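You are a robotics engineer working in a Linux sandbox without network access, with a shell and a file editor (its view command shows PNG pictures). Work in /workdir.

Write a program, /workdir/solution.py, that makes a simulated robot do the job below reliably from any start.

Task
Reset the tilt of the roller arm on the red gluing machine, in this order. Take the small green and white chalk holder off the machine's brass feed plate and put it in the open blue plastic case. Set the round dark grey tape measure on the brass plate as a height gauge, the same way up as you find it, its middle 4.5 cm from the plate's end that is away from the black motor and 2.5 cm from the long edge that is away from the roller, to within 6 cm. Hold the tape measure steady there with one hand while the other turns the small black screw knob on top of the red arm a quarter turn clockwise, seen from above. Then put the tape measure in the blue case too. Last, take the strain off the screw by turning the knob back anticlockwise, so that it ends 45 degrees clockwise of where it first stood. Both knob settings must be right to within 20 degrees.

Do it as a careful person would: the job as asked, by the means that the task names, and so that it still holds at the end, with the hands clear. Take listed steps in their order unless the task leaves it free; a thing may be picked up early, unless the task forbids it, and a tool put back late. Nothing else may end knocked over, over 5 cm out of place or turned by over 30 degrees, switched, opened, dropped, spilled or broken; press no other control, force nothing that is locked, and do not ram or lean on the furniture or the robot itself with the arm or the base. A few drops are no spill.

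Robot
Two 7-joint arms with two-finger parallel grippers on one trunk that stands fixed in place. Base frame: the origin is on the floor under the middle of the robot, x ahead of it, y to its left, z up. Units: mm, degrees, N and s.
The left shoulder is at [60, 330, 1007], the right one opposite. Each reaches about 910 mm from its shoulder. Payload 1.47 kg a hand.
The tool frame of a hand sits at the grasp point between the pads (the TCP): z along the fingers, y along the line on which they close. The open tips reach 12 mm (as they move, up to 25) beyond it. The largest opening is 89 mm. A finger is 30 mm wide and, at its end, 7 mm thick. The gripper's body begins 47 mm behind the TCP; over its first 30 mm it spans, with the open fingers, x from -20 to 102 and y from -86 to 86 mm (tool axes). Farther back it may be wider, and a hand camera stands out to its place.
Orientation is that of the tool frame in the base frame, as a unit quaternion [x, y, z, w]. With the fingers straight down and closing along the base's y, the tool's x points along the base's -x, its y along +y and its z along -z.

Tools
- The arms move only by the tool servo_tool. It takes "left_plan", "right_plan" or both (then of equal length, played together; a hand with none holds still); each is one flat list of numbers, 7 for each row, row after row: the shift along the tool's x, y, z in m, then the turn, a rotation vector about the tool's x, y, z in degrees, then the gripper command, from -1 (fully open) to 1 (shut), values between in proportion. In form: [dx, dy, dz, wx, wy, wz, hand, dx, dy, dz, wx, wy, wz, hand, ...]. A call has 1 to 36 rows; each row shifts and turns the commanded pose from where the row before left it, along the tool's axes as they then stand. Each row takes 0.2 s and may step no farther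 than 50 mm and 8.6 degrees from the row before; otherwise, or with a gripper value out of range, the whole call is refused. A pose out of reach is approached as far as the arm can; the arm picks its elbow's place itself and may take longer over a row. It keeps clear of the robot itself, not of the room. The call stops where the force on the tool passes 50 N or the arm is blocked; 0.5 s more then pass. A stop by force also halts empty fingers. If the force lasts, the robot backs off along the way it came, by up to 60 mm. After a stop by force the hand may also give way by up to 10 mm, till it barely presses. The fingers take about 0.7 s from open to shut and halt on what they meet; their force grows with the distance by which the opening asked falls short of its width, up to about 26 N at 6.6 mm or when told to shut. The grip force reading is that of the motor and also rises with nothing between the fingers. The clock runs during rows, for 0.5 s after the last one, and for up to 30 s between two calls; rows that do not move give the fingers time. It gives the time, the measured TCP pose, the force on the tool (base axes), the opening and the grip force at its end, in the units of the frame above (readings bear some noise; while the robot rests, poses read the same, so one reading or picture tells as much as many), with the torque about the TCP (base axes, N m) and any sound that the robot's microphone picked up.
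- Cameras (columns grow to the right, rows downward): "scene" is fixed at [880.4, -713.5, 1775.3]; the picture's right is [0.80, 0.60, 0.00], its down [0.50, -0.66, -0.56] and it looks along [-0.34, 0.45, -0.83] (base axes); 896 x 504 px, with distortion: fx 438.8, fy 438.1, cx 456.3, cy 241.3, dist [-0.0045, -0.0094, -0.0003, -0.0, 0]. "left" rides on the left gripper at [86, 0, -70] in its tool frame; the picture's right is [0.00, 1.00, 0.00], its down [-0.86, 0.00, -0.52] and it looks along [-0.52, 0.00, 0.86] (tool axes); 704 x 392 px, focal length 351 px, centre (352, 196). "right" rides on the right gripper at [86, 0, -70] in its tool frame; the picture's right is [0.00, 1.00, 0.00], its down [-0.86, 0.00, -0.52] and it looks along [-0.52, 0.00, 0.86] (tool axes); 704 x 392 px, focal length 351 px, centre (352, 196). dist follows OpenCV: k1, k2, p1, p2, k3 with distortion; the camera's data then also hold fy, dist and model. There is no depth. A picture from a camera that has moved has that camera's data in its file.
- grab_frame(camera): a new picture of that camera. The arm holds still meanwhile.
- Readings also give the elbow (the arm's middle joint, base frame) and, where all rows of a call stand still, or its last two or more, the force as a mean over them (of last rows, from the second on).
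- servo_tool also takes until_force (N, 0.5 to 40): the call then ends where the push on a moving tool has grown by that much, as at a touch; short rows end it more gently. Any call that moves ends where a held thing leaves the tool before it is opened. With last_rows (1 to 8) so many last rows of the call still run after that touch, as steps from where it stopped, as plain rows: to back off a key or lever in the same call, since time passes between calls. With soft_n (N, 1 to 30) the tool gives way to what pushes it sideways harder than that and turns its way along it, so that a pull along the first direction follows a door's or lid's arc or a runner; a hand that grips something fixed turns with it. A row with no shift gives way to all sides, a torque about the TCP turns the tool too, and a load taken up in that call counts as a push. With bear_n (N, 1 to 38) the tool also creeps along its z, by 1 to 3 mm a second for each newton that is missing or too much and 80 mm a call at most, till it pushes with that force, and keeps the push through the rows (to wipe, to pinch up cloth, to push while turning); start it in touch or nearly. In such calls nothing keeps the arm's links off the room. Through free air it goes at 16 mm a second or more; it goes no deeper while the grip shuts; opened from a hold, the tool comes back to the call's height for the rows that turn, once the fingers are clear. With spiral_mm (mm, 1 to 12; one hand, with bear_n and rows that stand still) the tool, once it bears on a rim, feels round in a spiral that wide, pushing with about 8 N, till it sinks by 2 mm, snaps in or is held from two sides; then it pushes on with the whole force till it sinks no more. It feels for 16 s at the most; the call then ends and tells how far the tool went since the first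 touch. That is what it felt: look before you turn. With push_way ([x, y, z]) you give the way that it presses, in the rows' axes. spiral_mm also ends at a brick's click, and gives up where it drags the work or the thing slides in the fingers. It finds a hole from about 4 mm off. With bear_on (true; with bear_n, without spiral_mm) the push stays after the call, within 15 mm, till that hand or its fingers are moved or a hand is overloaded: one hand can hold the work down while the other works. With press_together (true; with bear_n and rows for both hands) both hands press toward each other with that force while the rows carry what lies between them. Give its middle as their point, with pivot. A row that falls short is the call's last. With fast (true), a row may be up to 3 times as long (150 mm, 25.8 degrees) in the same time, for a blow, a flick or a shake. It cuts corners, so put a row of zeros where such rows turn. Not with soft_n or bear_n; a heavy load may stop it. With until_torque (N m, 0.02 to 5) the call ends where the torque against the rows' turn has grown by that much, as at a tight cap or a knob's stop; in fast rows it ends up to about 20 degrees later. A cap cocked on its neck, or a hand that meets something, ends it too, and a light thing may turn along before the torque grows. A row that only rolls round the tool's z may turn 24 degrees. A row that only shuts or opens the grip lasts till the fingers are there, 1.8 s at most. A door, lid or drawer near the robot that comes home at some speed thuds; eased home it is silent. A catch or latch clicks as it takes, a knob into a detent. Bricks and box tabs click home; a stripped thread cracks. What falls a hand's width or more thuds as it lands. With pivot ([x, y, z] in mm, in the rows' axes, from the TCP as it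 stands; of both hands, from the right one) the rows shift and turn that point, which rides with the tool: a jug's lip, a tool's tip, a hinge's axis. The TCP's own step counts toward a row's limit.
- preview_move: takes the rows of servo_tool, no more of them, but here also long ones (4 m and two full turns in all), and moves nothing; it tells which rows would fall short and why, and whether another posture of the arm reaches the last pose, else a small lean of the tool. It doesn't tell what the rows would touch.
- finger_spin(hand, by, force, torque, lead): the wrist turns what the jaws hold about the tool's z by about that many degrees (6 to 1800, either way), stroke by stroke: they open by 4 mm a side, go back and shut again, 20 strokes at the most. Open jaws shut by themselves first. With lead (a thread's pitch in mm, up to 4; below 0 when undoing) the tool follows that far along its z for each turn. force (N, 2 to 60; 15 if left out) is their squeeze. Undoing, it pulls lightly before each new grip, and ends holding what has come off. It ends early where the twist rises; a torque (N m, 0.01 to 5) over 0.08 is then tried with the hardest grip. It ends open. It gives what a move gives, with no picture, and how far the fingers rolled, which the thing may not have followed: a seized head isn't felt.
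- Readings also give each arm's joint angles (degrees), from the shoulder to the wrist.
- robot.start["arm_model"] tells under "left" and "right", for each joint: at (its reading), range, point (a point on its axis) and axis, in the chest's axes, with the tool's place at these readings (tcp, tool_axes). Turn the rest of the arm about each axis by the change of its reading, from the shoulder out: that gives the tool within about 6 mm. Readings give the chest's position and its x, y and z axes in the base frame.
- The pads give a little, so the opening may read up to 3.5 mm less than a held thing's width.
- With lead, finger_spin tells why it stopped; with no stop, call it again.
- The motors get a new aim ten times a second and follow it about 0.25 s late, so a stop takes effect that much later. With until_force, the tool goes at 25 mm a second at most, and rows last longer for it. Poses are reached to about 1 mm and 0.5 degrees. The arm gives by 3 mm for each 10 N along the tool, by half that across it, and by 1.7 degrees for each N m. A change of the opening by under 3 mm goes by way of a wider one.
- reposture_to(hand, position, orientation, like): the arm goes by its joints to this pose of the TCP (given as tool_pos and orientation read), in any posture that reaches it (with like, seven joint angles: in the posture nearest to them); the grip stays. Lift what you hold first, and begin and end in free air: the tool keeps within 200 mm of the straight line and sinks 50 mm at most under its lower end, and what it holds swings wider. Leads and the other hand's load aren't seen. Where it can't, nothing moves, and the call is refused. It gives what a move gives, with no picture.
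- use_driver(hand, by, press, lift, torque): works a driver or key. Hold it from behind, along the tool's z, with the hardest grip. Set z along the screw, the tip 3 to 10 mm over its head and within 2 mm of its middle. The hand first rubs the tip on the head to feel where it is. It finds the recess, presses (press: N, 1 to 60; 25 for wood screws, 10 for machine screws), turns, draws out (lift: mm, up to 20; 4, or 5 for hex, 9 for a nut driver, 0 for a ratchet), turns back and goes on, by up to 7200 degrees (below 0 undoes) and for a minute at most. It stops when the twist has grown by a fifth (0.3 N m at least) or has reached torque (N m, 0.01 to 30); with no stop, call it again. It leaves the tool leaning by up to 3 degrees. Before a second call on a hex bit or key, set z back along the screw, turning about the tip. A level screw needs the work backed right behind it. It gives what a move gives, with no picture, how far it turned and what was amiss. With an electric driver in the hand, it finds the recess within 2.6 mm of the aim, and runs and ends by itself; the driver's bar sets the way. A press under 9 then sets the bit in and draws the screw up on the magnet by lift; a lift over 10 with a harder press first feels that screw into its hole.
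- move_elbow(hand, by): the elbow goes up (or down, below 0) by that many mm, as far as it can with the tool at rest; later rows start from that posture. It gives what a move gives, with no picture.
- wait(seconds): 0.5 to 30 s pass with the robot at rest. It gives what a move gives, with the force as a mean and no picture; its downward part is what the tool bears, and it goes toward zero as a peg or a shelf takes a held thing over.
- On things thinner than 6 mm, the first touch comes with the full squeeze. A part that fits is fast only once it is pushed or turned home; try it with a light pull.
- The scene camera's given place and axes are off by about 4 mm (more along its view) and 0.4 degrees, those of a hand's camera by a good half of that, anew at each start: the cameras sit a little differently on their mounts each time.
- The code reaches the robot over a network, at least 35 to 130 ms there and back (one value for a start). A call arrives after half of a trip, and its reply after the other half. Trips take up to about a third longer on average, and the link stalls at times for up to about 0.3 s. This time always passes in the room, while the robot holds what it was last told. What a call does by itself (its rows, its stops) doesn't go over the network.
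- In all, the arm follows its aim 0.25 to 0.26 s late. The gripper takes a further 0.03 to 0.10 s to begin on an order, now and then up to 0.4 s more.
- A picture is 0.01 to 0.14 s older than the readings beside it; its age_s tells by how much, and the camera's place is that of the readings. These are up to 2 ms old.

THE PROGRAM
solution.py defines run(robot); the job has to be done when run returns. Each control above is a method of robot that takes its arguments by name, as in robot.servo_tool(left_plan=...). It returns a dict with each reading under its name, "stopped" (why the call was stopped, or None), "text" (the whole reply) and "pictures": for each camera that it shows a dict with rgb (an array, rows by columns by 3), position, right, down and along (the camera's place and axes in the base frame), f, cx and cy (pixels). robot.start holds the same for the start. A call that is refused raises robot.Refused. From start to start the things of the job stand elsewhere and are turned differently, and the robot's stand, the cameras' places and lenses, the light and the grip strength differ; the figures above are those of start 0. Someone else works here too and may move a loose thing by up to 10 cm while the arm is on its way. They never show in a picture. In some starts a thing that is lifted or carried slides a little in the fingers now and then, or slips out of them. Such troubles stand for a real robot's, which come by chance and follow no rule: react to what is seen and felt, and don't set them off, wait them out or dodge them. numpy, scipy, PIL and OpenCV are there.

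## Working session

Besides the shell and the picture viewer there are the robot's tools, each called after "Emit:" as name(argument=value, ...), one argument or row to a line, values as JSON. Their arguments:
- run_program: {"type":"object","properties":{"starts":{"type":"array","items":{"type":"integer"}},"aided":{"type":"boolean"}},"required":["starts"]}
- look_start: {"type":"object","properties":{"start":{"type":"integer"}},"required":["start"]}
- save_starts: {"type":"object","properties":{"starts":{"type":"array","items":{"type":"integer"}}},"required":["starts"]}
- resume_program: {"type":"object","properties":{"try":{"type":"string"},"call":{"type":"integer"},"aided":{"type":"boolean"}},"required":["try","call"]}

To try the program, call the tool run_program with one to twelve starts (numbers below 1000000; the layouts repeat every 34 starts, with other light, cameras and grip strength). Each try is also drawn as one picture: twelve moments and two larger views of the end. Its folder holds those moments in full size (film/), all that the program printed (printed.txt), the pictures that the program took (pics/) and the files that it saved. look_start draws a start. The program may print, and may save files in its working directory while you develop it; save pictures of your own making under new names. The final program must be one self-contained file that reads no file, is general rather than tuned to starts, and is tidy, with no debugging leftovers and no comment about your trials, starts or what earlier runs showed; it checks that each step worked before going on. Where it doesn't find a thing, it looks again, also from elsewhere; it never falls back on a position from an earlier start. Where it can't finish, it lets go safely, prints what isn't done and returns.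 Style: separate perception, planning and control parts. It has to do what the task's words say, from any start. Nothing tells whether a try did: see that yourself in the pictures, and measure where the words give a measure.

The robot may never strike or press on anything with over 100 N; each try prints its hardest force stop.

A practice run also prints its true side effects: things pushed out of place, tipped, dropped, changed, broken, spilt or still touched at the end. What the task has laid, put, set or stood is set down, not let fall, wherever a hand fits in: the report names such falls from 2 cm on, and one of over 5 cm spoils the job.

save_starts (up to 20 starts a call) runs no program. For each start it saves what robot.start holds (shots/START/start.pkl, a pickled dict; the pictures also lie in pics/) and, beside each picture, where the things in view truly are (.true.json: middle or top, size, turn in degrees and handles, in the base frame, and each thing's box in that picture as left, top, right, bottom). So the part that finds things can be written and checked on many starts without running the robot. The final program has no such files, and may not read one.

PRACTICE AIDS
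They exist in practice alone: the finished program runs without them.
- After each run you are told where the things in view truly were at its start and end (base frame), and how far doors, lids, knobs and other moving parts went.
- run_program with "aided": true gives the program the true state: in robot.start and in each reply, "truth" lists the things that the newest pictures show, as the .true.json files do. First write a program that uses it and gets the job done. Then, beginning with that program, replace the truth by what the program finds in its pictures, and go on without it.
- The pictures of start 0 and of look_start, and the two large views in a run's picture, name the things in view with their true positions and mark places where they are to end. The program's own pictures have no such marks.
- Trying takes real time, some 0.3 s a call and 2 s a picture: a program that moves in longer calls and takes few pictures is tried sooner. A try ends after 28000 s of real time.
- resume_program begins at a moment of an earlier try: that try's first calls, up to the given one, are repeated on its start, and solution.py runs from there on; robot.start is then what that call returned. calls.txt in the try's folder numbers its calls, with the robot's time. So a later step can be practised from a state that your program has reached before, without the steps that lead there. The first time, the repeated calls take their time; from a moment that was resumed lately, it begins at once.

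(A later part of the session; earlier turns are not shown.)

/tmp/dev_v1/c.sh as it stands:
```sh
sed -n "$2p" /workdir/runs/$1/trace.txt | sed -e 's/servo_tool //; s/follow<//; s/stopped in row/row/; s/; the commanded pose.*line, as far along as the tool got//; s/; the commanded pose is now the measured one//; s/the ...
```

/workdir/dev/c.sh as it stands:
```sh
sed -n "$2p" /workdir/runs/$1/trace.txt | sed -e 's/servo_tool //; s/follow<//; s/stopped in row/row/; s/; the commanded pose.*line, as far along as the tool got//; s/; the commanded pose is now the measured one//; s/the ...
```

```bash
cd /workdir; cat runs/017_start0/notes.txt; sh dev/c.sh 017_start0 60,230 200
```

```text
16 find Case [685.8  56.1 723.8] y44 t0 
16 find Tape [ 411.8 -162.8  753.3] y174 t0 
16 find Chalk [ 793.7 -418.3  886.3] y-22 t0 
20 find Chalk [ 793.8 -417.9  886.3] y-23 t0 
27 confirm Chalk [ 791.7 -421.5  886.3] y-26 t0 score 0.54 d 4.2 a 3.2
33 find Chalk [ 783.  -426.9  886.3] y-22 t0 
36 confirm Chalk [ 782.7 -426.7  886.3] y-22 t0 score 0.84 d 0.4 a 0.4
39 confirm Chalk [ 782.3 -426.6  886.3] y-22 t0 score 0.84 d 0.4 a 0.1
43 confirm Case [684.7  55.1 723.8] y44 t0 score 0.97 d 1.5 a 0.1
45 confirm Case [684.4  54.6 723.8] y44 t0 score 0.96 d 0.5 a 0.1
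53 find Chalk [697.9  31.8 729.3] y34 t0 
53 confirm Case [684.7  54.9 723.8] y44 t0 score 0.98 d 0.2 a 0.0
55 find Tape [ 411.1 -162.7  753.3] y174 t0 
58 confirm Tape [ 411.4 -162.4  753.3] y173 t0 score 0.75 d 0.4 a 0.4
62 confirm Tape [ 413.2 -162.6  753.3] y173 t0 score 0.73 d 1.8 a 0.4
70 find Tape NONE 
72 find Tape NONE 
72 find_fallen Tape [ 419.6 -121.8  739.6] y-166 t94 
74 confirm Tape NONE score 0.48 d 1.7 a 3.6
76 find Tape NONE 
78 find Tape NONE 
78 find_fallen Tape [ 419.1 -121.6  740. ] y-169 t93 
80 confirm Tape NONE score 0.45 d 2.0 a 0.6
84 confirm Tape NONE score 0.38 d 6.0 a 3.9
101 find Tape [463.2 -73.5 753.3] y122 t0 
103 find Tape [461.6 -73.5 753.3] y120 t0 
103 find_fallen Tape [462.9 -73.7 755.9] y121 t2 
106 confirm Tape [462.6 -74.5 753.3] y121 t0 score 0.76 d 1.4 a 1.0
110 confirm Tape [461.6 -72.7 753.3] y123 t0 score 0.69 d 2.1 a 1.4
124 find Tape [449.7 -80.9 753.3] y33 t0 
126 find Tape [449.8 -80.8 753.3] y32 t0 
126 find_fallen Tape [449.9 -80.6 754.4] y32 t1 
129 confirm Tape [449.5 -81.3 753.3] y33 t0 score 0.71 d 0.5 a 0.4
133 confirm Tape [451.1 -80.3 753.3] y34 t0 score 0.62 d 1.8 a 1.6
144 find Tape NONE 
146 find Tape NONE 
146 find_fallen Tape [ 738.  -394.2  917.1] y-46 t1 
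148 find Tape NONE 
150 find Tape NONE 
150 find_fallen Tape [ 737.9 -394.1  917.4] y-46 t1 
153 confirm Tape [ 738.4 -394.8  917.4] y-47 t1 score 0.73 d 0.9 a 0.4
159 confirm Tape [ 740.2 -396.9  917.4] y-46 t1 score 0.64 d 2.7 a 0.5
171 find Tape [ 719.7 -376.2  914.3] y-47 t0 
173 find Tape NONE 
173 find_fallen Tape [ 720.2 -371.4  916.7] y-22 t69 
175 find Tape [ 719.4 -376.5  914.3] y-47 t0 
177 find Tape NONE 
177 find_fallen Tape [ 719.1 -376.2  915.8] y-47 t1 
180 confirm Tape [ 718.7 -376.   915.8] y-47 t1 score 0.74 d 0.5 a 0.4
184 confirm Tape [ 719.5 -376.9  915.8] y-47 t1 score 0.66 d 1.2 a 0.5
195 find Tape [ 712.5 -367.   914.3] y-47 t0 
251 find Case [684.8  54.7 723.8] y44 t0 
251 find Chalk [698.1  31.8 729.3] y34 t0 
253 find Tape [ 713.8 -367.2  914.3] y-48 t0 
256 confirm Tape [ 713.  -366.9  914.3] y-48 t0 score 0.75 d 0.9 a 0.2
260 confirm Tape [ 713.4 -367.5  914.3] y-48 t0 score 0.66 d 0.7 a 0.3
264 confirm Case [684.6  54.7 723.8] y44 t0 score 0.98 d 0.2 a 0.1
268 confirm Case [684.7  54.6 723.8] y44 t0 score 0.98 d 0.1 a 0.0
276 find Tape [672.7  63.3 757.3] y35 t0 
276 confirm Case [685.   55.2 723.8] y44 t0 score 0.98 d 0.6 a 0.0
305 find Chalk [698.4  31.2 729.3] y34 t0 
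305 confirm Case [684.7  54.9 723.8] y44 t0 score 0.98 d 0.2 a 0.2
307 find Tape [672.6  62.8 757.3] y35 t0 
307 confirm Case [684.8  54.7 723.8] y44 t0 score 0.99 d 0.1 a 0.0
60 feel<grip<fetch_tape<set_gauge R n=14 d=[-8.3 -0.5 51.6] g=-0.35 uf=4 | t=121.6 p=[410.9, -163.2, 779.7] F=[-0.3, -0.2, -0.4] o=60.1
61 feel<grip<fetch_tape<set_gauge R n=6 d=[-2.4 -0.9 11.2] g=-0.35 uf=4 | t=123.4 p=[411.1, -161.6, 768] F=[-0.2, 0, -0.2] o=60.1
62 look<last_look<grip<fetch_tape<set_gauge [chalk [702, 34, 729] y34 t0] [blue [685, 55, 724] y44] [tape [412, -163, 753] y173 t1]
63 shut<grip<fetch_tape<set_gauge R n=3 d=[0. 0. 0.] g=1.00 | t=125.2 p=[411.1, -161.7, 768.5] F=[-0.4, -0.3, -0.3] o=32
64 lift<set_gauge R n=9 d=[ 14.4 -0.2 -78.7] g=1.00 | t=128.5 p=[411.1, -162.5, 849] F=[-0.2, 0.3, -0.4] o=0 STOP row 9 the held thing left the tool
65 has_load<lift<set_gauge wait | t=129.6 p=[411, -162.5, 849] F=[0.5, -0.3, -0.9] o=0 Lo=88.5 LF=[-0.6, -0.2, -0.8]
66 lift<set_gauge R n=1 d=[ 3.6 -0. -19.7] g=1.00 | t=130.3 p=[411.3, -162.3, 869.3] F=[0, -0.1, 0] o=0
67 lift<set_gauge R n=1 d=[ 7.1 -0. -39.4] g=1.00 | t=131.1 p=[411.6, -161.9, 908.3] F=[0.3, 0.2, -0.1] o=0
68 travel<LOC R n=6 d=[-37.2 24. -17.8] g=1.00 | t=132.9 p=[373.5, -191.8, 916.2] F=[0.1, 0.1, -0.3] o=0 J=[19, -37, 4, 165, 13, 30, -12]
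69 open<LOC<set_gauge R n=2 d=[0. 0. 0.] g=-1.00 | t=134.4 p=[373.4, -192.1, 916] F=[0.1, -0.1, 0.1] o=89.2
70 look<LOC<set_gauge [chalk [702, 34, 729] y34 t0] [blue [685, 55, 724] y44] [tape [421, -122, 736] y-167 t90]
71 travel<LOC R n=3 d=[ 55.8 -32. -3.4] g=-1.00 | t=136.7 p=[409.2, -140.2, 934.5] F=[-0.4, 0.5, 0.6] o=89.2 J=[12, -16, 19, 140, -2, 51, 6]
72 look<LOC<set_gauge [chalk [702, 34, 729] y34 t0] [blue [685, 55, 724] y44] [tape [421, -122, 736] y-167 t90]
73 travel<grip<fetch_tape<set_gauge R n=13 d=[ 44.3 -10. 109.8] g=-1.00 | t=152.6 p=[424.6, -122.5, 816.1] F=[0.6, -0.3, -0.4] o=89.2 J=[18, 19, 24, 122, -35, 66, -41]
74 look<last_look<grip<fetch_tape<set_gauge [chalk [702, 34, 729] y34 t0] [blue [685, 55, 724] y44] [tape [421, -122, 736] y-167 t90]
75 travel<LOC R n=13 d=[-49.4 -20.6 -82.8] g=-1.00 | t=156.3 p=[376.9, -155.9, 901.4] F=[-0.5, 0.1, 0.4] o=89.2 J=[23, -30, 7, 165, 17, 22, -15]
76 look<LOC<set_gauge [chalk [702, 34, 729] y34 t0] [blue [685, 55, 724] y44] [tape [421, -122, 736] y-167 t90]
77 travel<LOC R n=3 d=[ 64.3 -24.6 -2.1] g=-1.00 | t=158.8 p=[416.6, -105, 923.2] F=[0.7, 0.1, -0.3] o=89.2 J=[12, -10, 22, 136, -2, 49, 5]
78 look<LOC<set_gauge [chalk [702, 34, 729] y34 t0] [blue [685, 55, 724] y44] [tape [421, -122, 736] y-167 t90]
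79 travel<grip<fetch_tape<set_gauge R n=12 d=[ 12.5 4.3 107. ] g=-1.00 | t=182.3 p=[429.7, -120.8, 815.5] F=[0, -0.3, 0.1] o=89.2 J=[17, 21, 25, 119, -34, 68, -40]
80 look<last_look<grip<fetch_tape<set_gauge [chalk [702, 34, 729] y34 t0] [blue [685, 55, 724] y44] [tape [421, -122, 736] y-167 t90]
81 move<settle<grip<fetch_tape R n=1 d=[-1.4 -2.5 0.2] g=-1.00 | t=183.4 p=[426.8, -122.8, 816.4] F=[0, 1.1, 0.5] o=89.2
82 feel<grip<fetch_tape<set_gauge R n=14 d=[26.1 0.8 45. ] g=-1.00 uf=4 | t=186.8 p=[422.1, -123.7, 765] F=[1.1, 0.3, 0.2] o=89.2
83 feel<grip<fetch_tape<set_gauge R n=7 d=[ 6.9 -0.4 11.5] g=-1.00 uf=4 | t=188.8 p=[419.8, -123.8, 751.4] F=[-0.4, 0.1, -0.8] o=89.2
84 look<last_look<grip<fetch_tape<set_gauge [chalk [702, 34, 729] y34 t0] [blue [685, 55, 724] y44] [tape [421, -122, 736] y-167 t90]
85 shut<grip<fetch_tape<set_gauge R n=3 d=[0. 0. 0.] g=1.00 | t=190.7 p=[420.1, -123.4, 751.7] F=[-0.5, 1.1, 0.3] o=73.5
86 lift<fetch_tape<set_gauge R n=9 d=[-39.8 -9.4 -68.8] g=1.00 | t=193.1 p=[419.9, -124.1, 831.4] F=[-1, -0.6, -2.5] o=73.5
87 travel<carry<put_aside<fetch_tape R n=16 d=[67.2 13.7 34.1] g=1.00 | t=197.2 p=[447.4, -82.4, 807.4] F=[-0.1, -0.7, -2.8] o=72.5 J=[-37, 19, 64, 152, -175, 40, 158]
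88 feel<set_down<put_aside<fetch_tape<set_gauge R n=11 d=[-37.3 0.5 21.9] g=1.00 uf=3 | t=200.1 p=[448.2, -82.4, 763.4] F=[0.4, -0.1, -3] o=72.5
89 feel<set_down<put_aside<fetch_tape<set_gauge R n=29 d=[-48.9 0.2 27.8] g=1.00 uf=3 | t=201.3 p=[448.8, -81.9, 760.5] F=[0.4, 0.5, -3.1] o=72.5 ## right hand out of reach, approached as far as the a
90 move<set_down<put_aside<fetch_tape R n=3 d=[ 43. -0.1 -25.5] g=1.00 | t=202.4 p=[448.9, -80.7, 809.2] F=[-0.5, 0.1, -2.3] o=72.5
91 travel<carry<put_aside R n=1 d=[-2.7 1.2 -0.6] g=1.00 | t=203.3 p=[447.8, -83.3, 808.5] F=[0.6, -0.3, -3.4] o=72.5 J=[-70, 85, 71, 155, -167, 52, 83]
92 feel<set_down<put_aside R n=12 d=[-38.2 -0.3 22.5] g=1.00 uf=3 | t=206.2 p=[448.5, -83.7, 765] F=[0.1, 0.4, 1.1] o=72.1
93 feel<set_down<put_aside R n=29 d=[-50. -1. 29.] g=1.00 uf=3 | t=207.3 p=[448.4, -83.5, 765] F=[-0.7, -0.6, -0.1] o=72.1 STOP row 2 TOUCH
94 has_load<feel<set_down<put_aside wait | t=208.3 p=[448.4, -83.5, 765] F=[0.5, -1.1, 0.8] o=72.1 Lo=88.5 LF=[0.1, -0.1, -0.6]
95 open<set_down<put_aside R n=2 d=[0. 0. 0.] g=-0.84 | t=209.5 p=[448.4, -83.5, 765] F=[0.8, -1, 0.3] o=81.9
96 set_down<put_aside R n=7 d=[ 64.9 -0.2 -37.6] g=-0.84 | t=211.5 p=[447.5, -83.3, 839.4] F=[0.3, 0.6, 0.7] o=81.9
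97 travel<LOC R n=15 d=[ 175.8 237.2 -342.2] g=-0.84 | t=215.1 p=[436.6, -363.3, 1198.1] F=[-0.3, 0.9, 0] o=81.9 J=[-98, 58, 143, 110, -50, 102, 42]
98 swing<LOC<set_gauge reposture_to | t=218.7 p=[438.4, -362.8, 1197.2] F=[0.3, 0, -0.2] o=81.9 J=[-5, -31, 0, 114, 0, 77, 0]
99 travel<LOC R n=12 d=[-112. -226.8 264. ] g=-0.84 | t=221.7 p=[396.8, -124.5, 921.2] F=[0.4, 0.9, 0] o=81.9 J=[28, -28, 7, 165, 23, 10, -18]
100 open<LOC<set_gauge R n=2 d=[0. 0. 0.] g=-1.00 | t=223 p=[396.7, -125, 922] F=[0.1, -0.7, 0.2] o=88.4
101 look<LOC<set_gauge [chalk [702, 34, 729] y34 t0] [blue [685, 55, 724] y44] [tape [463, -74, 753] y121 t1]
102 travel<LOC R n=5 d=[ 88.8 -20.4 4.6] g=-1.00 | t=225.8 p=[457.3, -61.5, 950.8] F=[0.6, 0.5, 0.1] o=88.4 J=[11, 0, 24, 121, -5, 55, 6]
103 look<LOC<set_gauge [chalk [702, 34, 729] y34 t0] [blue [685, 55, 724] y44] [tape [463, -74, 753] y121 t1]
104 open<grip<fetch_tape<set_gauge R n=2 d=[0. 0. 0.] g=-0.35 | t=244.1 p=[457.1, -61.7, 950.7] F=[-0.2, -0.8, -0.4] o=59.8
105 travel<grip<fetch_tape<set_gauge R n=13 d=[-19.6 6.2 116.2] g=-0.35 | t=247.3 p=[461.6, -74.6, 832.6] F=[-0.4, -0.6, 0.1] o=59.8 J=[2, 14, 27, 126, 6, 42, -96]
106 look<last_look<grip<fetch_tape<set_gauge [chalk [702, 34, 729] y34 t0] [blue [685, 55, 724] y44] [tape [463, -74, 753] y121 t1]
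107 move<settle<grip<fetch_tape R n=1 d=[-1.2 1. -0.9] g=-0.35 | t=248.3 p=[463.2, -74.9, 833.9] F=[0.8, -0.2, 0.3] o=59.8
108 feel<grip<fetch_tape<set_gauge R n=14 d=[-9.2 -0.3 51.8] g=-0.35 uf=4 | t=251.7 p=[464.5, -76.8, 780.9] F=[-0.4, 0.2, -0.4] o=59.8
109 feel<grip<fetch_tape<set_gauge R n=7 d=[-0.2 -0.4 12.8] g=-0.35 uf=4 | t=253.7 p=[462.8, -74.3, 769] F=[-0.1, 0.5, -0.5] o=59.8
110 look<last_look<grip<fetch_tape<set_gauge [chalk [702, 34, 729] y34 t0] [blue [685, 55, 724] y44] [tape [463, -74, 753] y121 t1]
111 shut<grip<fetch_tape<set_gauge R n=3 d=[0. 0. 0.] g=1.00 | t=255.6 p=[462.8, -74.2, 769.3] F=[0.2, -0.5, -0.2] o=32
112 lift<set_gauge R n=9 d=[ 13.8 -0.1 -78.8] g=1.00 | t=258 p=[462.9, -74, 848.6] F=[-0.6, 1.6, -2.5] o=32
113 travel<carry<set_gauge R n=32 d=[ 127.8 201.1 -100.9] g=1.00 | t=265.5 p=[737.2, -394.9, 968.9] F=[-0.5, -0.2, -2.6] o=32 J=[6, 39, -14, 64, 2, 70, 41]
114 feel<set_down<set_gauge R n=7 d=[-4.8 -0.8 26.2] g=1.00 uf=3 | t=267.2 p=[737.2, -394.8, 956.9] F=[0, -0.1, -2.2] o=32 STOP row 6 TOUCH
115 has_load<feel<set_down<set_gauge wait | t=268.2 p=[737.3, -395.1, 956.9] F=[-0.5, 0.8, -2.7] o=32 Lo=88.5 LF=[-0.6, -0.7, -0.3]
116 move<set_down<set_gauge R n=3 d=[ 8.6 0.3 -49.3] g=1.00 | t=269.5 p=[737.4, -394.4, 1005.2] F=[0.5, 0.2, -1.5] o=32
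117 travel<carry<put_aside R n=25 d=[-365.9 -169.9 125.8] g=1.00 | t=275.5 p=[448.2, -83.6, 824.7] F=[-0.2, -0.2, -2.6] o=32 J=[22, 6, 10, 139, -3, 24, 2]
118 feel<set_down<put_aside R n=11 d=[-7.4 -0.9 42.8] g=1.00 uf=3 | t=278 p=[448.2, -82.7, 795.9] F=[1, 0.2, -2.1] o=32 STOP row 9 TOUCH
119 has_load<feel<set_down<put_aside wait | t=279 p=[448.3, -82.7, 796] F=[-0.4, -0.4, -2.4] o=32 Lo=88.5 LF=[0.1, -0.5, 0.4]
120 open<set_down<put_aside R n=2 d=[0. 0. 0.] g=0.06 | t=280.2 p=[448.1, -82.9, 795.8] F=[-0.3, 0, 0.1] o=41.6
121 set_down<put_aside R n=7 d=[ 13.4 0. -73.8] g=0.06 | t=282.1 p=[447.7, -82.8, 871.6] F=[0.3, -0.1, 0.6] o=41.6
122 travel<LOC R n=4 d=[-53.2 5.2 -84.3] g=0.06 | t=283.6 p=[386.3, -130.6, 935.9] F=[0.2, -1, 0.3] o=41.6 J=[29, -33, 4, 166, 16, 15, -14]
123 open<LOC<set_gauge R n=2 d=[0. 0. 0.] g=-1.00 | t=285 p=[386.5, -130.5, 935.9] F=[0.2, -0.4, -0.4] o=88.7
124 look<LOC<set_gauge [chalk [702, 34, 729] y34 t0] [blue [685, 55, 724] y44] [tape [450, -81, 753] y33 t1]
125 travel<LOC R n=5 d=[ 88.8 -20.4 5.3] g=-1.00 | t=287.7 p=[446.5, -67.6, 962.5] F=[0.2, -1, -0.3] o=88.7 J=[17, -3, 19, 122, -4, 57, 6]
126 look<LOC<set_gauge [chalk [702, 34, 729] y34 t0] [blue [685, 55, 724] y44] [tape [450, -81, 753] y33 t1]
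127 open<grip<fetch_tape<set_gauge R n=2 d=[0. 0. 0.] g=-0.35 | t=305 p=[446.2, -67.4, 962.1] F=[-1.1, -0.2, -0.4] o=60.1
128 travel<grip<fetch_tape<set_gauge R n=5 d=[-19.9 7.7 127.8] g=-0.35 | t=306.5 p=[450.5, -80.3, 833.3] F=[-0.3, -0.1, 0.1] o=60.1 J=[16, 6, 17, 138, -4, 26, 3]
129 look<last_look<grip<fetch_tape<set_gauge [chalk [702, 34, 729] y34 t0] [blue [685, 55, 724] y44] [tape [450, -81, 753] y33 t1]
130 move<settle<grip<fetch_tape R n=1 d=[-2.2 0.3 -0.3] g=-0.35 | t=307.6 p=[448.7, -81.5, 833.6] F=[0.4, 0, 0.6] o=60.1
131 feel<grip<fetch_tape<set_gauge R n=14 d=[-9.1 0.2 51.6] g=-0.35 uf=4 | t=311 p=[447.9, -81.1, 780.3] F=[-0.1, 0.9, 0.4] o=60.1
132 feel<grip<fetch_tape<set_gauge R n=7 d=[-1.7 1.1 11.9] g=-0.35 uf=4 | t=312.9 p=[449.1, -82.7, 768.1] F=[0.6, -0.3, 0.4] o=60.1
133 look<last_look<grip<fetch_tape<set_gauge [chalk [702, 34, 729] y34 t0] [blue [685, 55, 724] y44] [tape [450, -81, 753] y33 t1]
134 shut<grip<fetch_tape<set_gauge R n=3 d=[0. 0. 0.] g=1.00 | t=314.8 p=[449, -82.8, 768.4] F=[0, -0.2, 1.1] o=31.9
135 lift<set_gauge R n=9 d=[ 13.9 0.1 -78.8] g=1.00 | t=317.2 p=[448.6, -82.4, 848.7] F=[-0.2, -0.4, -1.8] o=31.9
136 travel<carry<set_gauge R n=24 d=[339.3 186.1 -68.8] g=1.00 | t=322.9 p=[736.9, -392.7, 970.4] F=[-0.8, 0.2, -1.6] o=31.9 J=[2, 38, -8, 66, -2, 69, 43]
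137 feel<set_down<set_gauge R n=8 d=[-4.9 0.6 28.6] g=1.00 uf=3 | t=325.1 p=[736.1, -393.7, 941.3] F=[0.6, 0.6, -2.6] o=31.9
138 feel<set_down<set_gauge R n=14 d=[-4.9 -0.7 27.5] g=1.00 uf=3 | t=327.1 p=[736, -393.2, 933.3] F=[-1.2, 0.7, -1.9] o=31.9 STOP row 7 TOUCH
139 has_load<feel<set_down<set_gauge wait | t=328.1 p=[736.2, -393.5, 933.3] F=[0.3, 0.5, -2] o=31.9 Lo=88.5 LF=[0.4, 0.1, 0.3]
140 open<set_down<set_gauge R n=2 d=[0. 0. 0.] g=0.06 | t=329.2 p=[736.2, -393.5, 933.3] F=[0.2, 0, 0.2] o=41.6
141 set_down<set_gauge R n=7 d=[ 13.1 -0.1 -73.8] g=0.06 | t=331.2 p=[736.2, -393.9, 1008.3] F=[0.6, -0.7, 0.4] o=41.6
142 travel<LOC R n=7 d=[-29.7 39.5 -83.6] g=0.06 | t=333.2 p=[666.5, -407.5, 1076.3] F=[0.2, 0.2, -0.8] o=41.6 J=[-9, 5, -1, 104, 13, 42, -9]
143 open<LOC<set_gauge R n=2 d=[0. 0. 0.] g=-1.00 | t=334.6 p=[665.7, -407.8, 1076.6] F=[0.1, 0.7, 0.4] o=88.9
144 look<LOC<set_gauge [chalk [702, 34, 729] y34 t0] [blue [685, 55, 724] y44] [tape [738, -394, 915] y-47 t1]
145 travel<LOC R n=5 d=[ 58.7 -67. 1.3] g=-1.00 | t=337.6 p=[729.5, -346.4, 1095.7] F=[0.6, 1.1, -0.9] o=88.9 J=[5, 38, -2, 46, -15, 87, 8]
146 look<LOC<set_gauge [chalk [702, 34, 729] y34 t0] [blue [685, 55, 724] y44] [tape [738, -394, 915] y-47 t1]
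147 travel<LOC R n=5 d=[-60.5 65.4 8.8] g=-1.00 | t=354.8 p=[667.5, -409.2, 1073.6] F=[0.2, 0, -0.1] o=88.9 J=[-10, 5, 1, 105, 13, 42, -10]
148 look<LOC<set_gauge [chalk [702, 34, 729] y34 t0] [blue [685, 55, 724] y44] [tape [738, -394, 915] y-47 t1]
149 travel<LOC R n=5 d=[ 54.6 -68.1 -0.1] g=-1.00 | t=357.8 p=[723.5, -346, 1092.9] F=[-0.6, -0.6, -0.6] o=88.9 J=[4, 34, 0, 54, -16, 83, 9]
150 look<LOC<set_gauge [chalk [702, 34, 729] y34 t0] [blue [685, 55, 724] y44] [tape [738, -394, 915] y-47 t1]
151 open<grip<fetch_tape<offer_gauge<gauged_turn R n=2 d=[0. 0. 0.] g=-0.03 | t=373.9 p=[723.4, -346.1, 1092.8] F=[0.1, -0.4, 0.3] o=46.6
152 travel<grip<fetch_tape<offer_gauge R n=7 d=[ 0.3 20.5 93.6] g=-0.03 | t=375.9 p=[725.9, -381, 1004.1] F=[0.4, -0.3, 0.3] o=46.6 J=[-4, 47, -2, 43, 2, 90, 41]
153 look<last_look<grip<fetch_tape<offer_gauge [chalk [702, 34, 729] y34 t0] [blue [685, 55, 724] y44] [tape [738, -394, 915] y-47 t1]
154 move<settle<grip<fetch_tape R n=1 d=[-0.1 1.3 1.4] g=-0.03 | t=377 p=[724.8, -380.8, 1002.6] F=[0.4, 1.4, 0] o=46.6
155 move<settle<grip<fetch_tape R n=1 d=[ 0.8 0.6 -0. ] g=-0.03 | t=377.8 p=[725.4, -381.7, 1001.7] F=[-1, 0.1, 0.2] o=46.6
156 move<settle<grip<fetch_tape R n=1 d=[-0.2 0.4 -0.9] g=-0.03 | t=378.5 p=[725.4, -381.8, 1003.3] F=[0.1, -0.5, 1] o=46.6
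157 feel<grip<fetch_tape<offer_gauge<gauged_turn R n=14 d=[14.6 0.2 50.5] g=-0.03 uf=4 | t=381.9 p=[734.8, -390.6, 952.6] F=[0.1, -0.1, -0.6] o=46.6
158 feel<grip<fetch_tape<offer_gauge<gauged_turn R n=7 d=[ 5.6 0.5 12.2] g=-0.03 uf=4 | t=383.8 p=[737.8, -395.1, 940.4] F=[-0.5, 0, 0.7] o=46.6
159 look<last_look<grip<fetch_tape<offer_gauge [chalk [702, 34, 729] y34 t0] [blue [685, 55, 724] y44] [tape [738, -394, 915] y-47 t1]
160 shut<grip<fetch_tape<offer_gauge<gauged_turn R n=3 d=[0. 0. 0.] g=1.00 | t=385.6 p=[737.8, -395.1, 940.8] F=[-0.4, 0.1, 0] o=31.8
161 move<offer_gauge<gauged_turn R n=2 d=[-0. -0.1 -6. ] g=1.00 | t=386.6 p=[737.3, -396.5, 945.5] F=[0, 0.3, -2.4] o=31.8
162 move<settle<offer_gauge<gauged_turn R n=4 d=[-38.8 -1. 1.8] g=1.00 | t=388 p=[711.9, -366.4, 945.8] F=[-0.2, 0.1, 0.8] o=31.8
163 move<settle<offer_gauge<gauged_turn R n=1 d=[0.5 1.1 2.1] g=1.00 | t=388.7 p=[712, -366.7, 945.7] F=[-2, 2.1, 3.1] o=31.8
164 move<settle<offer_gauge<gauged_turn R n=1 d=[0.2 1. 2. ] g=1.00 | t=389.5 p=[711.9, -366.6, 945.8] F=[1.2, 1.9, 4] o=31.8
165 feel<set_down<offer_gauge<gauged_turn R n=13 d=[ 0.4 1. 24.1] g=1.00 uf=3 | t=390.6 p=[711.6, -368.5, 945.6] F=[-0.5, 0.1, -1.2] o=31.8 STOP row 3 TOUCH
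166 has_load<feel<set_down<offer_gauge<gauged_turn wait | t=391.6 p=[711.6, -368.3, 945.9] F=[0.4, 0.7, -2.6] o=31.8 Lo=88.5 LF=[-0.2, 0.9, 0.4]
167 open<set_down<offer_gauge<gauged_turn R n=2 d=[0. 0. 0.] g=0.06 | t=392.8 p=[711.8, -368.5, 945.8] F=[0, -0.2, -0.6] o=41.6
168 set_down<offer_gauge<gauged_turn R n=7 d=[ 0.3 0.4 -75. ] g=0.06 | t=394.7 p=[712.4, -368.6, 1019.6] F=[-0.2, 0, -0.6] o=41.6
169 travel<LOC R n=8 d=[-39.6 39.9 -74.7] g=0.06 | t=396.9 p=[639.4, -385.4, 1079.5] F=[0.1, 0.3, -0.7] o=41.6 J=[-10, -1, 2, 111, 13, 41, -10]
170 open<LOC<offer_gauge R n=2 d=[0. 0. 0.] g=-1.00 | t=398.3 p=[639.5, -385, 1080.7] F=[0.7, 0, -0.6] o=88.9
171 look<LOC<offer_gauge [chalk [702, 34, 729] y34 t0] [blue [685, 55, 724] y44] [tape [719, -376, 915] y-47 t1]
172 travel<LOC R n=5 d=[ 61.5 -66.1 1.9] g=-1.00 | t=401.1 p=[702.6, -322.2, 1103] F=[0.1, -0.7, -0.4] o=88.9 J=[4, 30, 4, 57, -18, 85, 10]
173 look<LOC<offer_gauge [chalk [702, 34, 729] y34 t0] [blue [685, 55, 724] y44] [tape [719, -376, 915] y-47 t1]
174 travel<LOC R n=5 d=[-56.2 65.4 18.5] g=-1.00 | t=417.5 p=[649.3, -387.2, 1073.1] F=[-0.1, 0.5, -0.5] o=88.9 J=[-12, 1, 4, 110, 13, 40, -10]
175 look<LOC<set_gauge [chalk [702, 34, 729] y34 t0] [blue [685, 55, 724] y44] [tape [719, -376, 915] y-47 t1]
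176 travel<LOC R n=5 d=[ 61. -65.8 0.1] g=-1.00 | t=420.4 p=[711.5, -324.4, 1094] F=[-0.6, 0.5, 0.7] o=88.9 J=[3, 32, 5, 55, -19, 85, 10]
177 look<LOC<set_gauge [chalk [702, 34, 729] y34 t0] [blue [685, 55, 724] y44] [tape [719, -376, 915] y-47 t1]
178 open<grip<fetch_tape<offer_gauge<gauged_turn R n=2 d=[0. 0. 0.] g=-0.03 | t=437.2 p=[711.6, -323.5, 1093.8] F=[1.2, -0.2, -0.6] o=45.9
179 travel<grip<fetch_tape<offer_gauge R n=7 d=[12.8 35.7 96.6] g=-0.03 | t=439.4 p=[717.8, -377.8, 1002.1] F=[0.1, -0.4, -1.7] o=45.9 J=[-5, 42, 2, 52, -1, 86, 43]
180 look<last_look<grip<fetch_tape<offer_gauge [chalk [702, 34, 729] y34 t0] [blue [685, 55, 724] y44] [tape [719, -376, 915] y-47 t1]
181 move<settle<grip<fetch_tape R n=1 d=[-0.7 -0.8 -1.7] g=-0.03 | t=440.4 p=[718.4, -377, 1003.8] F=[0.6, 0.1, -0.1] o=45.9
182 feel<grip<fetch_tape<offer_gauge<gauged_turn R n=14 d=[-0.4 0.3 52. ] g=-0.03 uf=4 | t=443.8 p=[719.9, -376.9, 953.2] F=[0.6, -0.6, 0.1] o=45.9
183 feel<grip<fetch_tape<offer_gauge<gauged_turn R n=8 d=[-1.4 0.6 14.4] g=-0.03 uf=4 | t=445.9 p=[717.1, -376.3, 938.7] F=[-0.4, 0.6, 1] o=45.9
184 look<last_look<grip<fetch_tape<offer_gauge [chalk [702, 34, 729] y34 t0] [blue [685, 55, 724] y44] [tape [719, -376, 915] y-47 t1]
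185 shut<grip<fetch_tape<offer_gauge<gauged_turn R n=3 d=[0. 0. 0.] g=1.00 | t=447.7 p=[717.4, -375.6, 939.3] F=[0.1, 0.3, 0.1] o=32
186 move<offer_gauge<gauged_turn R n=2 d=[-0. -0.1 -6. ] g=1.00 | t=448.6 p=[716.8, -375.6, 943.5] F=[0.2, 0.3, -2.5] o=32
187 move<settle<offer_gauge<gauged_turn R n=2 d=[-10.4 -1.6 -0.3] g=1.00 | t=449.6 p=[711.6, -366.7, 945.6] F=[0.2, -0.6, -1.2] o=32
188 move<settle<offer_gauge<gauged_turn R n=1 d=[-0.4 0.6 1.8] g=1.00 | t=450.4 p=[710.7, -367.2, 943.4] F=[-0.5, -1, -1.8] o=32
189 feel<set_down<offer_gauge<gauged_turn R n=11 d=[ 0. -0.3 21.6] g=1.00 uf=3 | t=451.9 p=[710.8, -366.3, 939.4] F=[-1, 0.2, -2.1] o=32 STOP row 5 TOUCH
190 has_load<feel<set_down<offer_gauge<gauged_turn wait | t=452.9 p=[711, -366.4, 939.4] F=[-0.6, -0.5, -1.9] o=32 Lo=88.5 LF=[-0.5, 0.1, 0.2]
191 open<set_down<offer_gauge<gauged_turn R n=2 d=[0. 0. 0.] g=0.06 | t=454.1 p=[711, -366.4, 939.3] F=[0, 0, -0.4] o=41.6
192 set_down<offer_gauge<gauged_turn R n=7 d=[ -0.3 -0.2 -75. ] g=0.06 | t=456 p=[710.1, -367.8, 1014.4] F=[0, 0.5, -0.5] o=41.6
193 travel<LOC R n=8 d=[-38.6 38.1 -72.9] g=0.06 | t=458.2 p=[640.7, -384, 1072.9] F=[-0.8, 0, -0.9] o=41.6 J=[-14, -1, 7, 112, 13, 40, -10]
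194 open<LOC<offer_gauge R n=2 d=[0. 0. 0.] g=-1.00 | t=459.6 p=[640.7, -383.8, 1073.2] F=[0, 0.4, -0.2] o=88.4
195 look<LOC<offer_gauge [chalk [702, 34, 729] y34 t0] [blue [685, 55, 724] y44] [tape [712, -367, 915] y-47 t1]
196 travel<look_from<read_knob<gauged_turn R n=8 d=[168.9 124.8 100.8] g=-1.00 | t=463.8 p=[817.3, -536.5, 1064.4] F=[0.2, -0.3, -0.3] o=88.4 J=[-15, 45, -1, 49, 1, 55, 0]
197 look<look_from<read_knob<gauged_turn [chalk [702, 34, 729] y34 t0] [blue [685, 55, 724] y44] [tape [712, -367, 915] y-47 t1]
198 open<hold_gauge<gauged_turn L n=2 d=[0. 0. 0.] g=-0.21 | t=465.6 p=[371.6, 547.9, 1197] F=[0.5, -0.9, 0.4] o=54
199 travel<hold_gauge<gauged_turn L n=28 d=[ -0.9 649.5 527. ] g=-0.21 | t=472.1 p=[616, -263.4, 941.6] F=[0.9, 0.3, 0.4] o=54 J=[45, 50, 6, 84, 10, -20, -13]
200 move<settle<hold_gauge<gauged_turn L n=7 d=[-4.8 0.8 61.1] g=-0.21 | t=474 p=[649.9, -301.7, 912.7] F=[-0.3, -0.4, 0.9] o=54
201 move<settle<hold_gauge<gauged_turn L n=1 d=[ 0.8 -0.8 2.6] g=-0.21 | t=474.8 p=[652.6, -303.8, 911.6] F=[0.1, -0.4, 0.3] o=54
202 move<settle<hold_gauge<gauged_turn L n=1 d=[ 0.4 -0.3 -0.9] g=-0.21 | t=475.5 p=[653.6, -303.3, 912.8] F=[0.4, 0.8, -0.5] o=54
203 feel<hold_gauge<gauged_turn L n=8 d=[11.8 0.7 27.6] g=-0.21 uf=3 | t=477.7 p=[672.4, -326.7, 913] F=[-0.3, -0.7, 0.1] o=54
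204 feel<hold_gauge<gauged_turn L n=5 d=[ 1. -1.6 4. ] g=-0.21 uf=3 | t=479.4 p=[677.1, -327.5, 910.9] F=[1.1, -1, -0.1] o=54
205 shut<hold_gauge<gauged_turn L n=3 d=[0. 0. 0.] g=1.00 | t=480.9 p=[676.8, -327.8, 910.9] F=[-0.2, -0.4, 0.5] o=32.3
206 has_load<set_knob<gauged_turn wait | t=482 p=[817.1, -536, 1064] F=[0.1, 0.1, 0.6] o=88.4 Lo=32.3 LF=[-0.9, 0, -0.2]
207 open<set_knob<gauged_turn R n=2 d=[0. 0. 0.] g=-0.44 | t=483.9 p=[817.1, -535.9, 1063] F=[0, 0.1, 0.1] o=63.6
208 travel<set_knob<gauged_turn R n=5 d=[31.6 11. 67.2] g=-0.44 | t=485.6 p=[883, -553.9, 1029.5] F=[0.3, -0.3, -0.4] o=63.6 J=[-25, 58, 17, 44, 11, 35, -34]
209 move<settle<set_knob<gauged_turn R n=3 d=[-19.1 -0.2 15.7] g=-0.44 | t=486.8 p=[883.5, -553.6, 1005.6] F=[-0.2, 0, -0.3] o=63.6
210 move<settle<set_knob<gauged_turn R n=1 d=[-1.1 0.1 -0.1] g=-0.44 | t=487.6 p=[882.4, -553.4, 1004.3] F=[0, -0.3, -0.2] o=63.6
211 feel<set_knob<gauged_turn R n=10 d=[-30. 0.5 25.7] g=-0.44 uf=5 | t=490.2 p=[882.7, -554.6, 964.4] F=[1, -0.4, 0.8] o=63.6
212 shut<set_knob<gauged_turn R n=3 d=[0. 0. 0.] g=1.00 | t=491.8 p=[882.5, -555.1, 964.2] F=[3.1, -2.4, -0.2] o=44.8
213 set_knob<gauged_turn R n=11 d=[ 0.7 -1.3 -0.1] g=1.00 | t=494.5 p=[882.1, -554.9, 964.3] F=[-0.3, -1.7, 0.3] o=44.8
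214 open<set_knob<gauged_turn R n=2 d=[0. 0. 0.] g=-0.44 | t=495.7 p=[882.5, -552.9, 964.5] F=[-0.6, 0.2, 0.2] o=63.4
215 move<set_knob<gauged_turn R n=6 d=[ 49.7 0. -41.9] g=-0.44 | t=497.4 p=[882.7, -552.6, 1029.3] F=[0, -0.8, 0.5] o=63.4
216 travel<look_from<read_knob<set_knob R n=3 d=[-24.9 8.4 -70.1] g=-0.44 | t=498.6 p=[818.3, -535.9, 1062.8] F=[0.2, -0.4, -0.8] o=63.4 J=[-10, 45, -11, 50, 10, 54, -4]
217 open<look_from<read_knob<set_knob<gauged_turn R n=2 d=[0. 0. 0.] g=-1.00 | t=500 p=[818.2, -536.2, 1063.7] F=[0.2, -0.7, -0.4] o=88.2
218 look<look_from<read_knob<set_knob<gauged_turn [chalk [702, 34, 729] y34 t0] [blue [685, 55, 724] y44] [tape [713, -367, 915] y-48 t0] [rolle 29.5]
219 has_load<set_knob<gauged_turn wait | t=501.7 p=[818.2, -536.2, 1063.6] F=[0, -0.7, 0.9] o=88.2 Lo=32 LF=[0.2, -0.2, 1.6]
220 open<set_knob<gauged_turn R n=2 d=[0. 0. 0.] g=-0.44 | t=502.9 p=[818.2, -536.2, 1063.7] F=[0.2, 0.1, -0.7] o=63.8
221 travel<set_knob<gauged_turn R n=5 d=[29.8 10.6 67. ] g=-0.44 | t=504.6 p=[882.3, -554.1, 1029.3] F=[0.2, 0.8, -0.1] o=63.8 J=[-22, 57, 8, 43, 22, 36, -38]
222 move<settle<set_knob<gauged_turn R n=3 d=[-18.5 -0.5 16. ] g=-0.44 | t=505.8 p=[882.1, -554.1, 1005.9] F=[0.2, 0.2, -0.8] o=63.8
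223 move<settle<set_knob<gauged_turn R n=1 d=[-0.5 -0.6 1.1] g=-0.44 | t=506.5 p=[882, -554.2, 1003.6] F=[0.6, -0.5, 0] o=63.8
224 move<settle<set_knob<gauged_turn R n=1 d=[ 1.3 -0.7 -0.3] g=-0.44 | t=507.3 p=[882.2, -552.3, 1004.7] F=[-0.2, -0.5, 0.1] o=63.8
225 feel<set_knob<gauged_turn R n=10 d=[-30.4 1.1 25.8] g=-0.44 uf=5 | t=509.8 p=[883.8, -552.7, 966] F=[0, -0.6, -0.1] o=63.8
226 shut<set_knob<gauged_turn R n=3 d=[0. 0. 0.] g=1.00 | t=511.2 p=[883.7, -553.2, 965.9] F=[1.1, -1.4, -0.6] o=45.1
227 set_knob<gauged_turn R n=11 d=[-1.6 0.1 -0.2] g=1.00 | t=513.9 p=[884.1, -553.6, 966.2] F=[5.6, -2, 1.9] o=45.1
228 open<set_knob<gauged_turn R n=2 d=[0. 0. 0.] g=-0.44 | t=515.7 p=[884.1, -553.6, 966.3] F=[0.3, 1.2, 0.2] o=63.6
229 move<set_knob<gauged_turn R n=6 d=[ 49.8 -0.2 -41.7] g=-0.44 | t=517.7 p=[882.7, -552.5, 1030.4] F=[0, 0.5, 0.5] o=63.6
230 travel<look_from<read_knob<set_knob R n=4 d=[-26.5 7.8 -69.3] g=-0.44 | t=519.2 p=[817.3, -535.9, 1062.6] F=[0.9, -0.3, 0] o=63.6 J=[-6, 46, -20, 50, 17, 55, -6]
```

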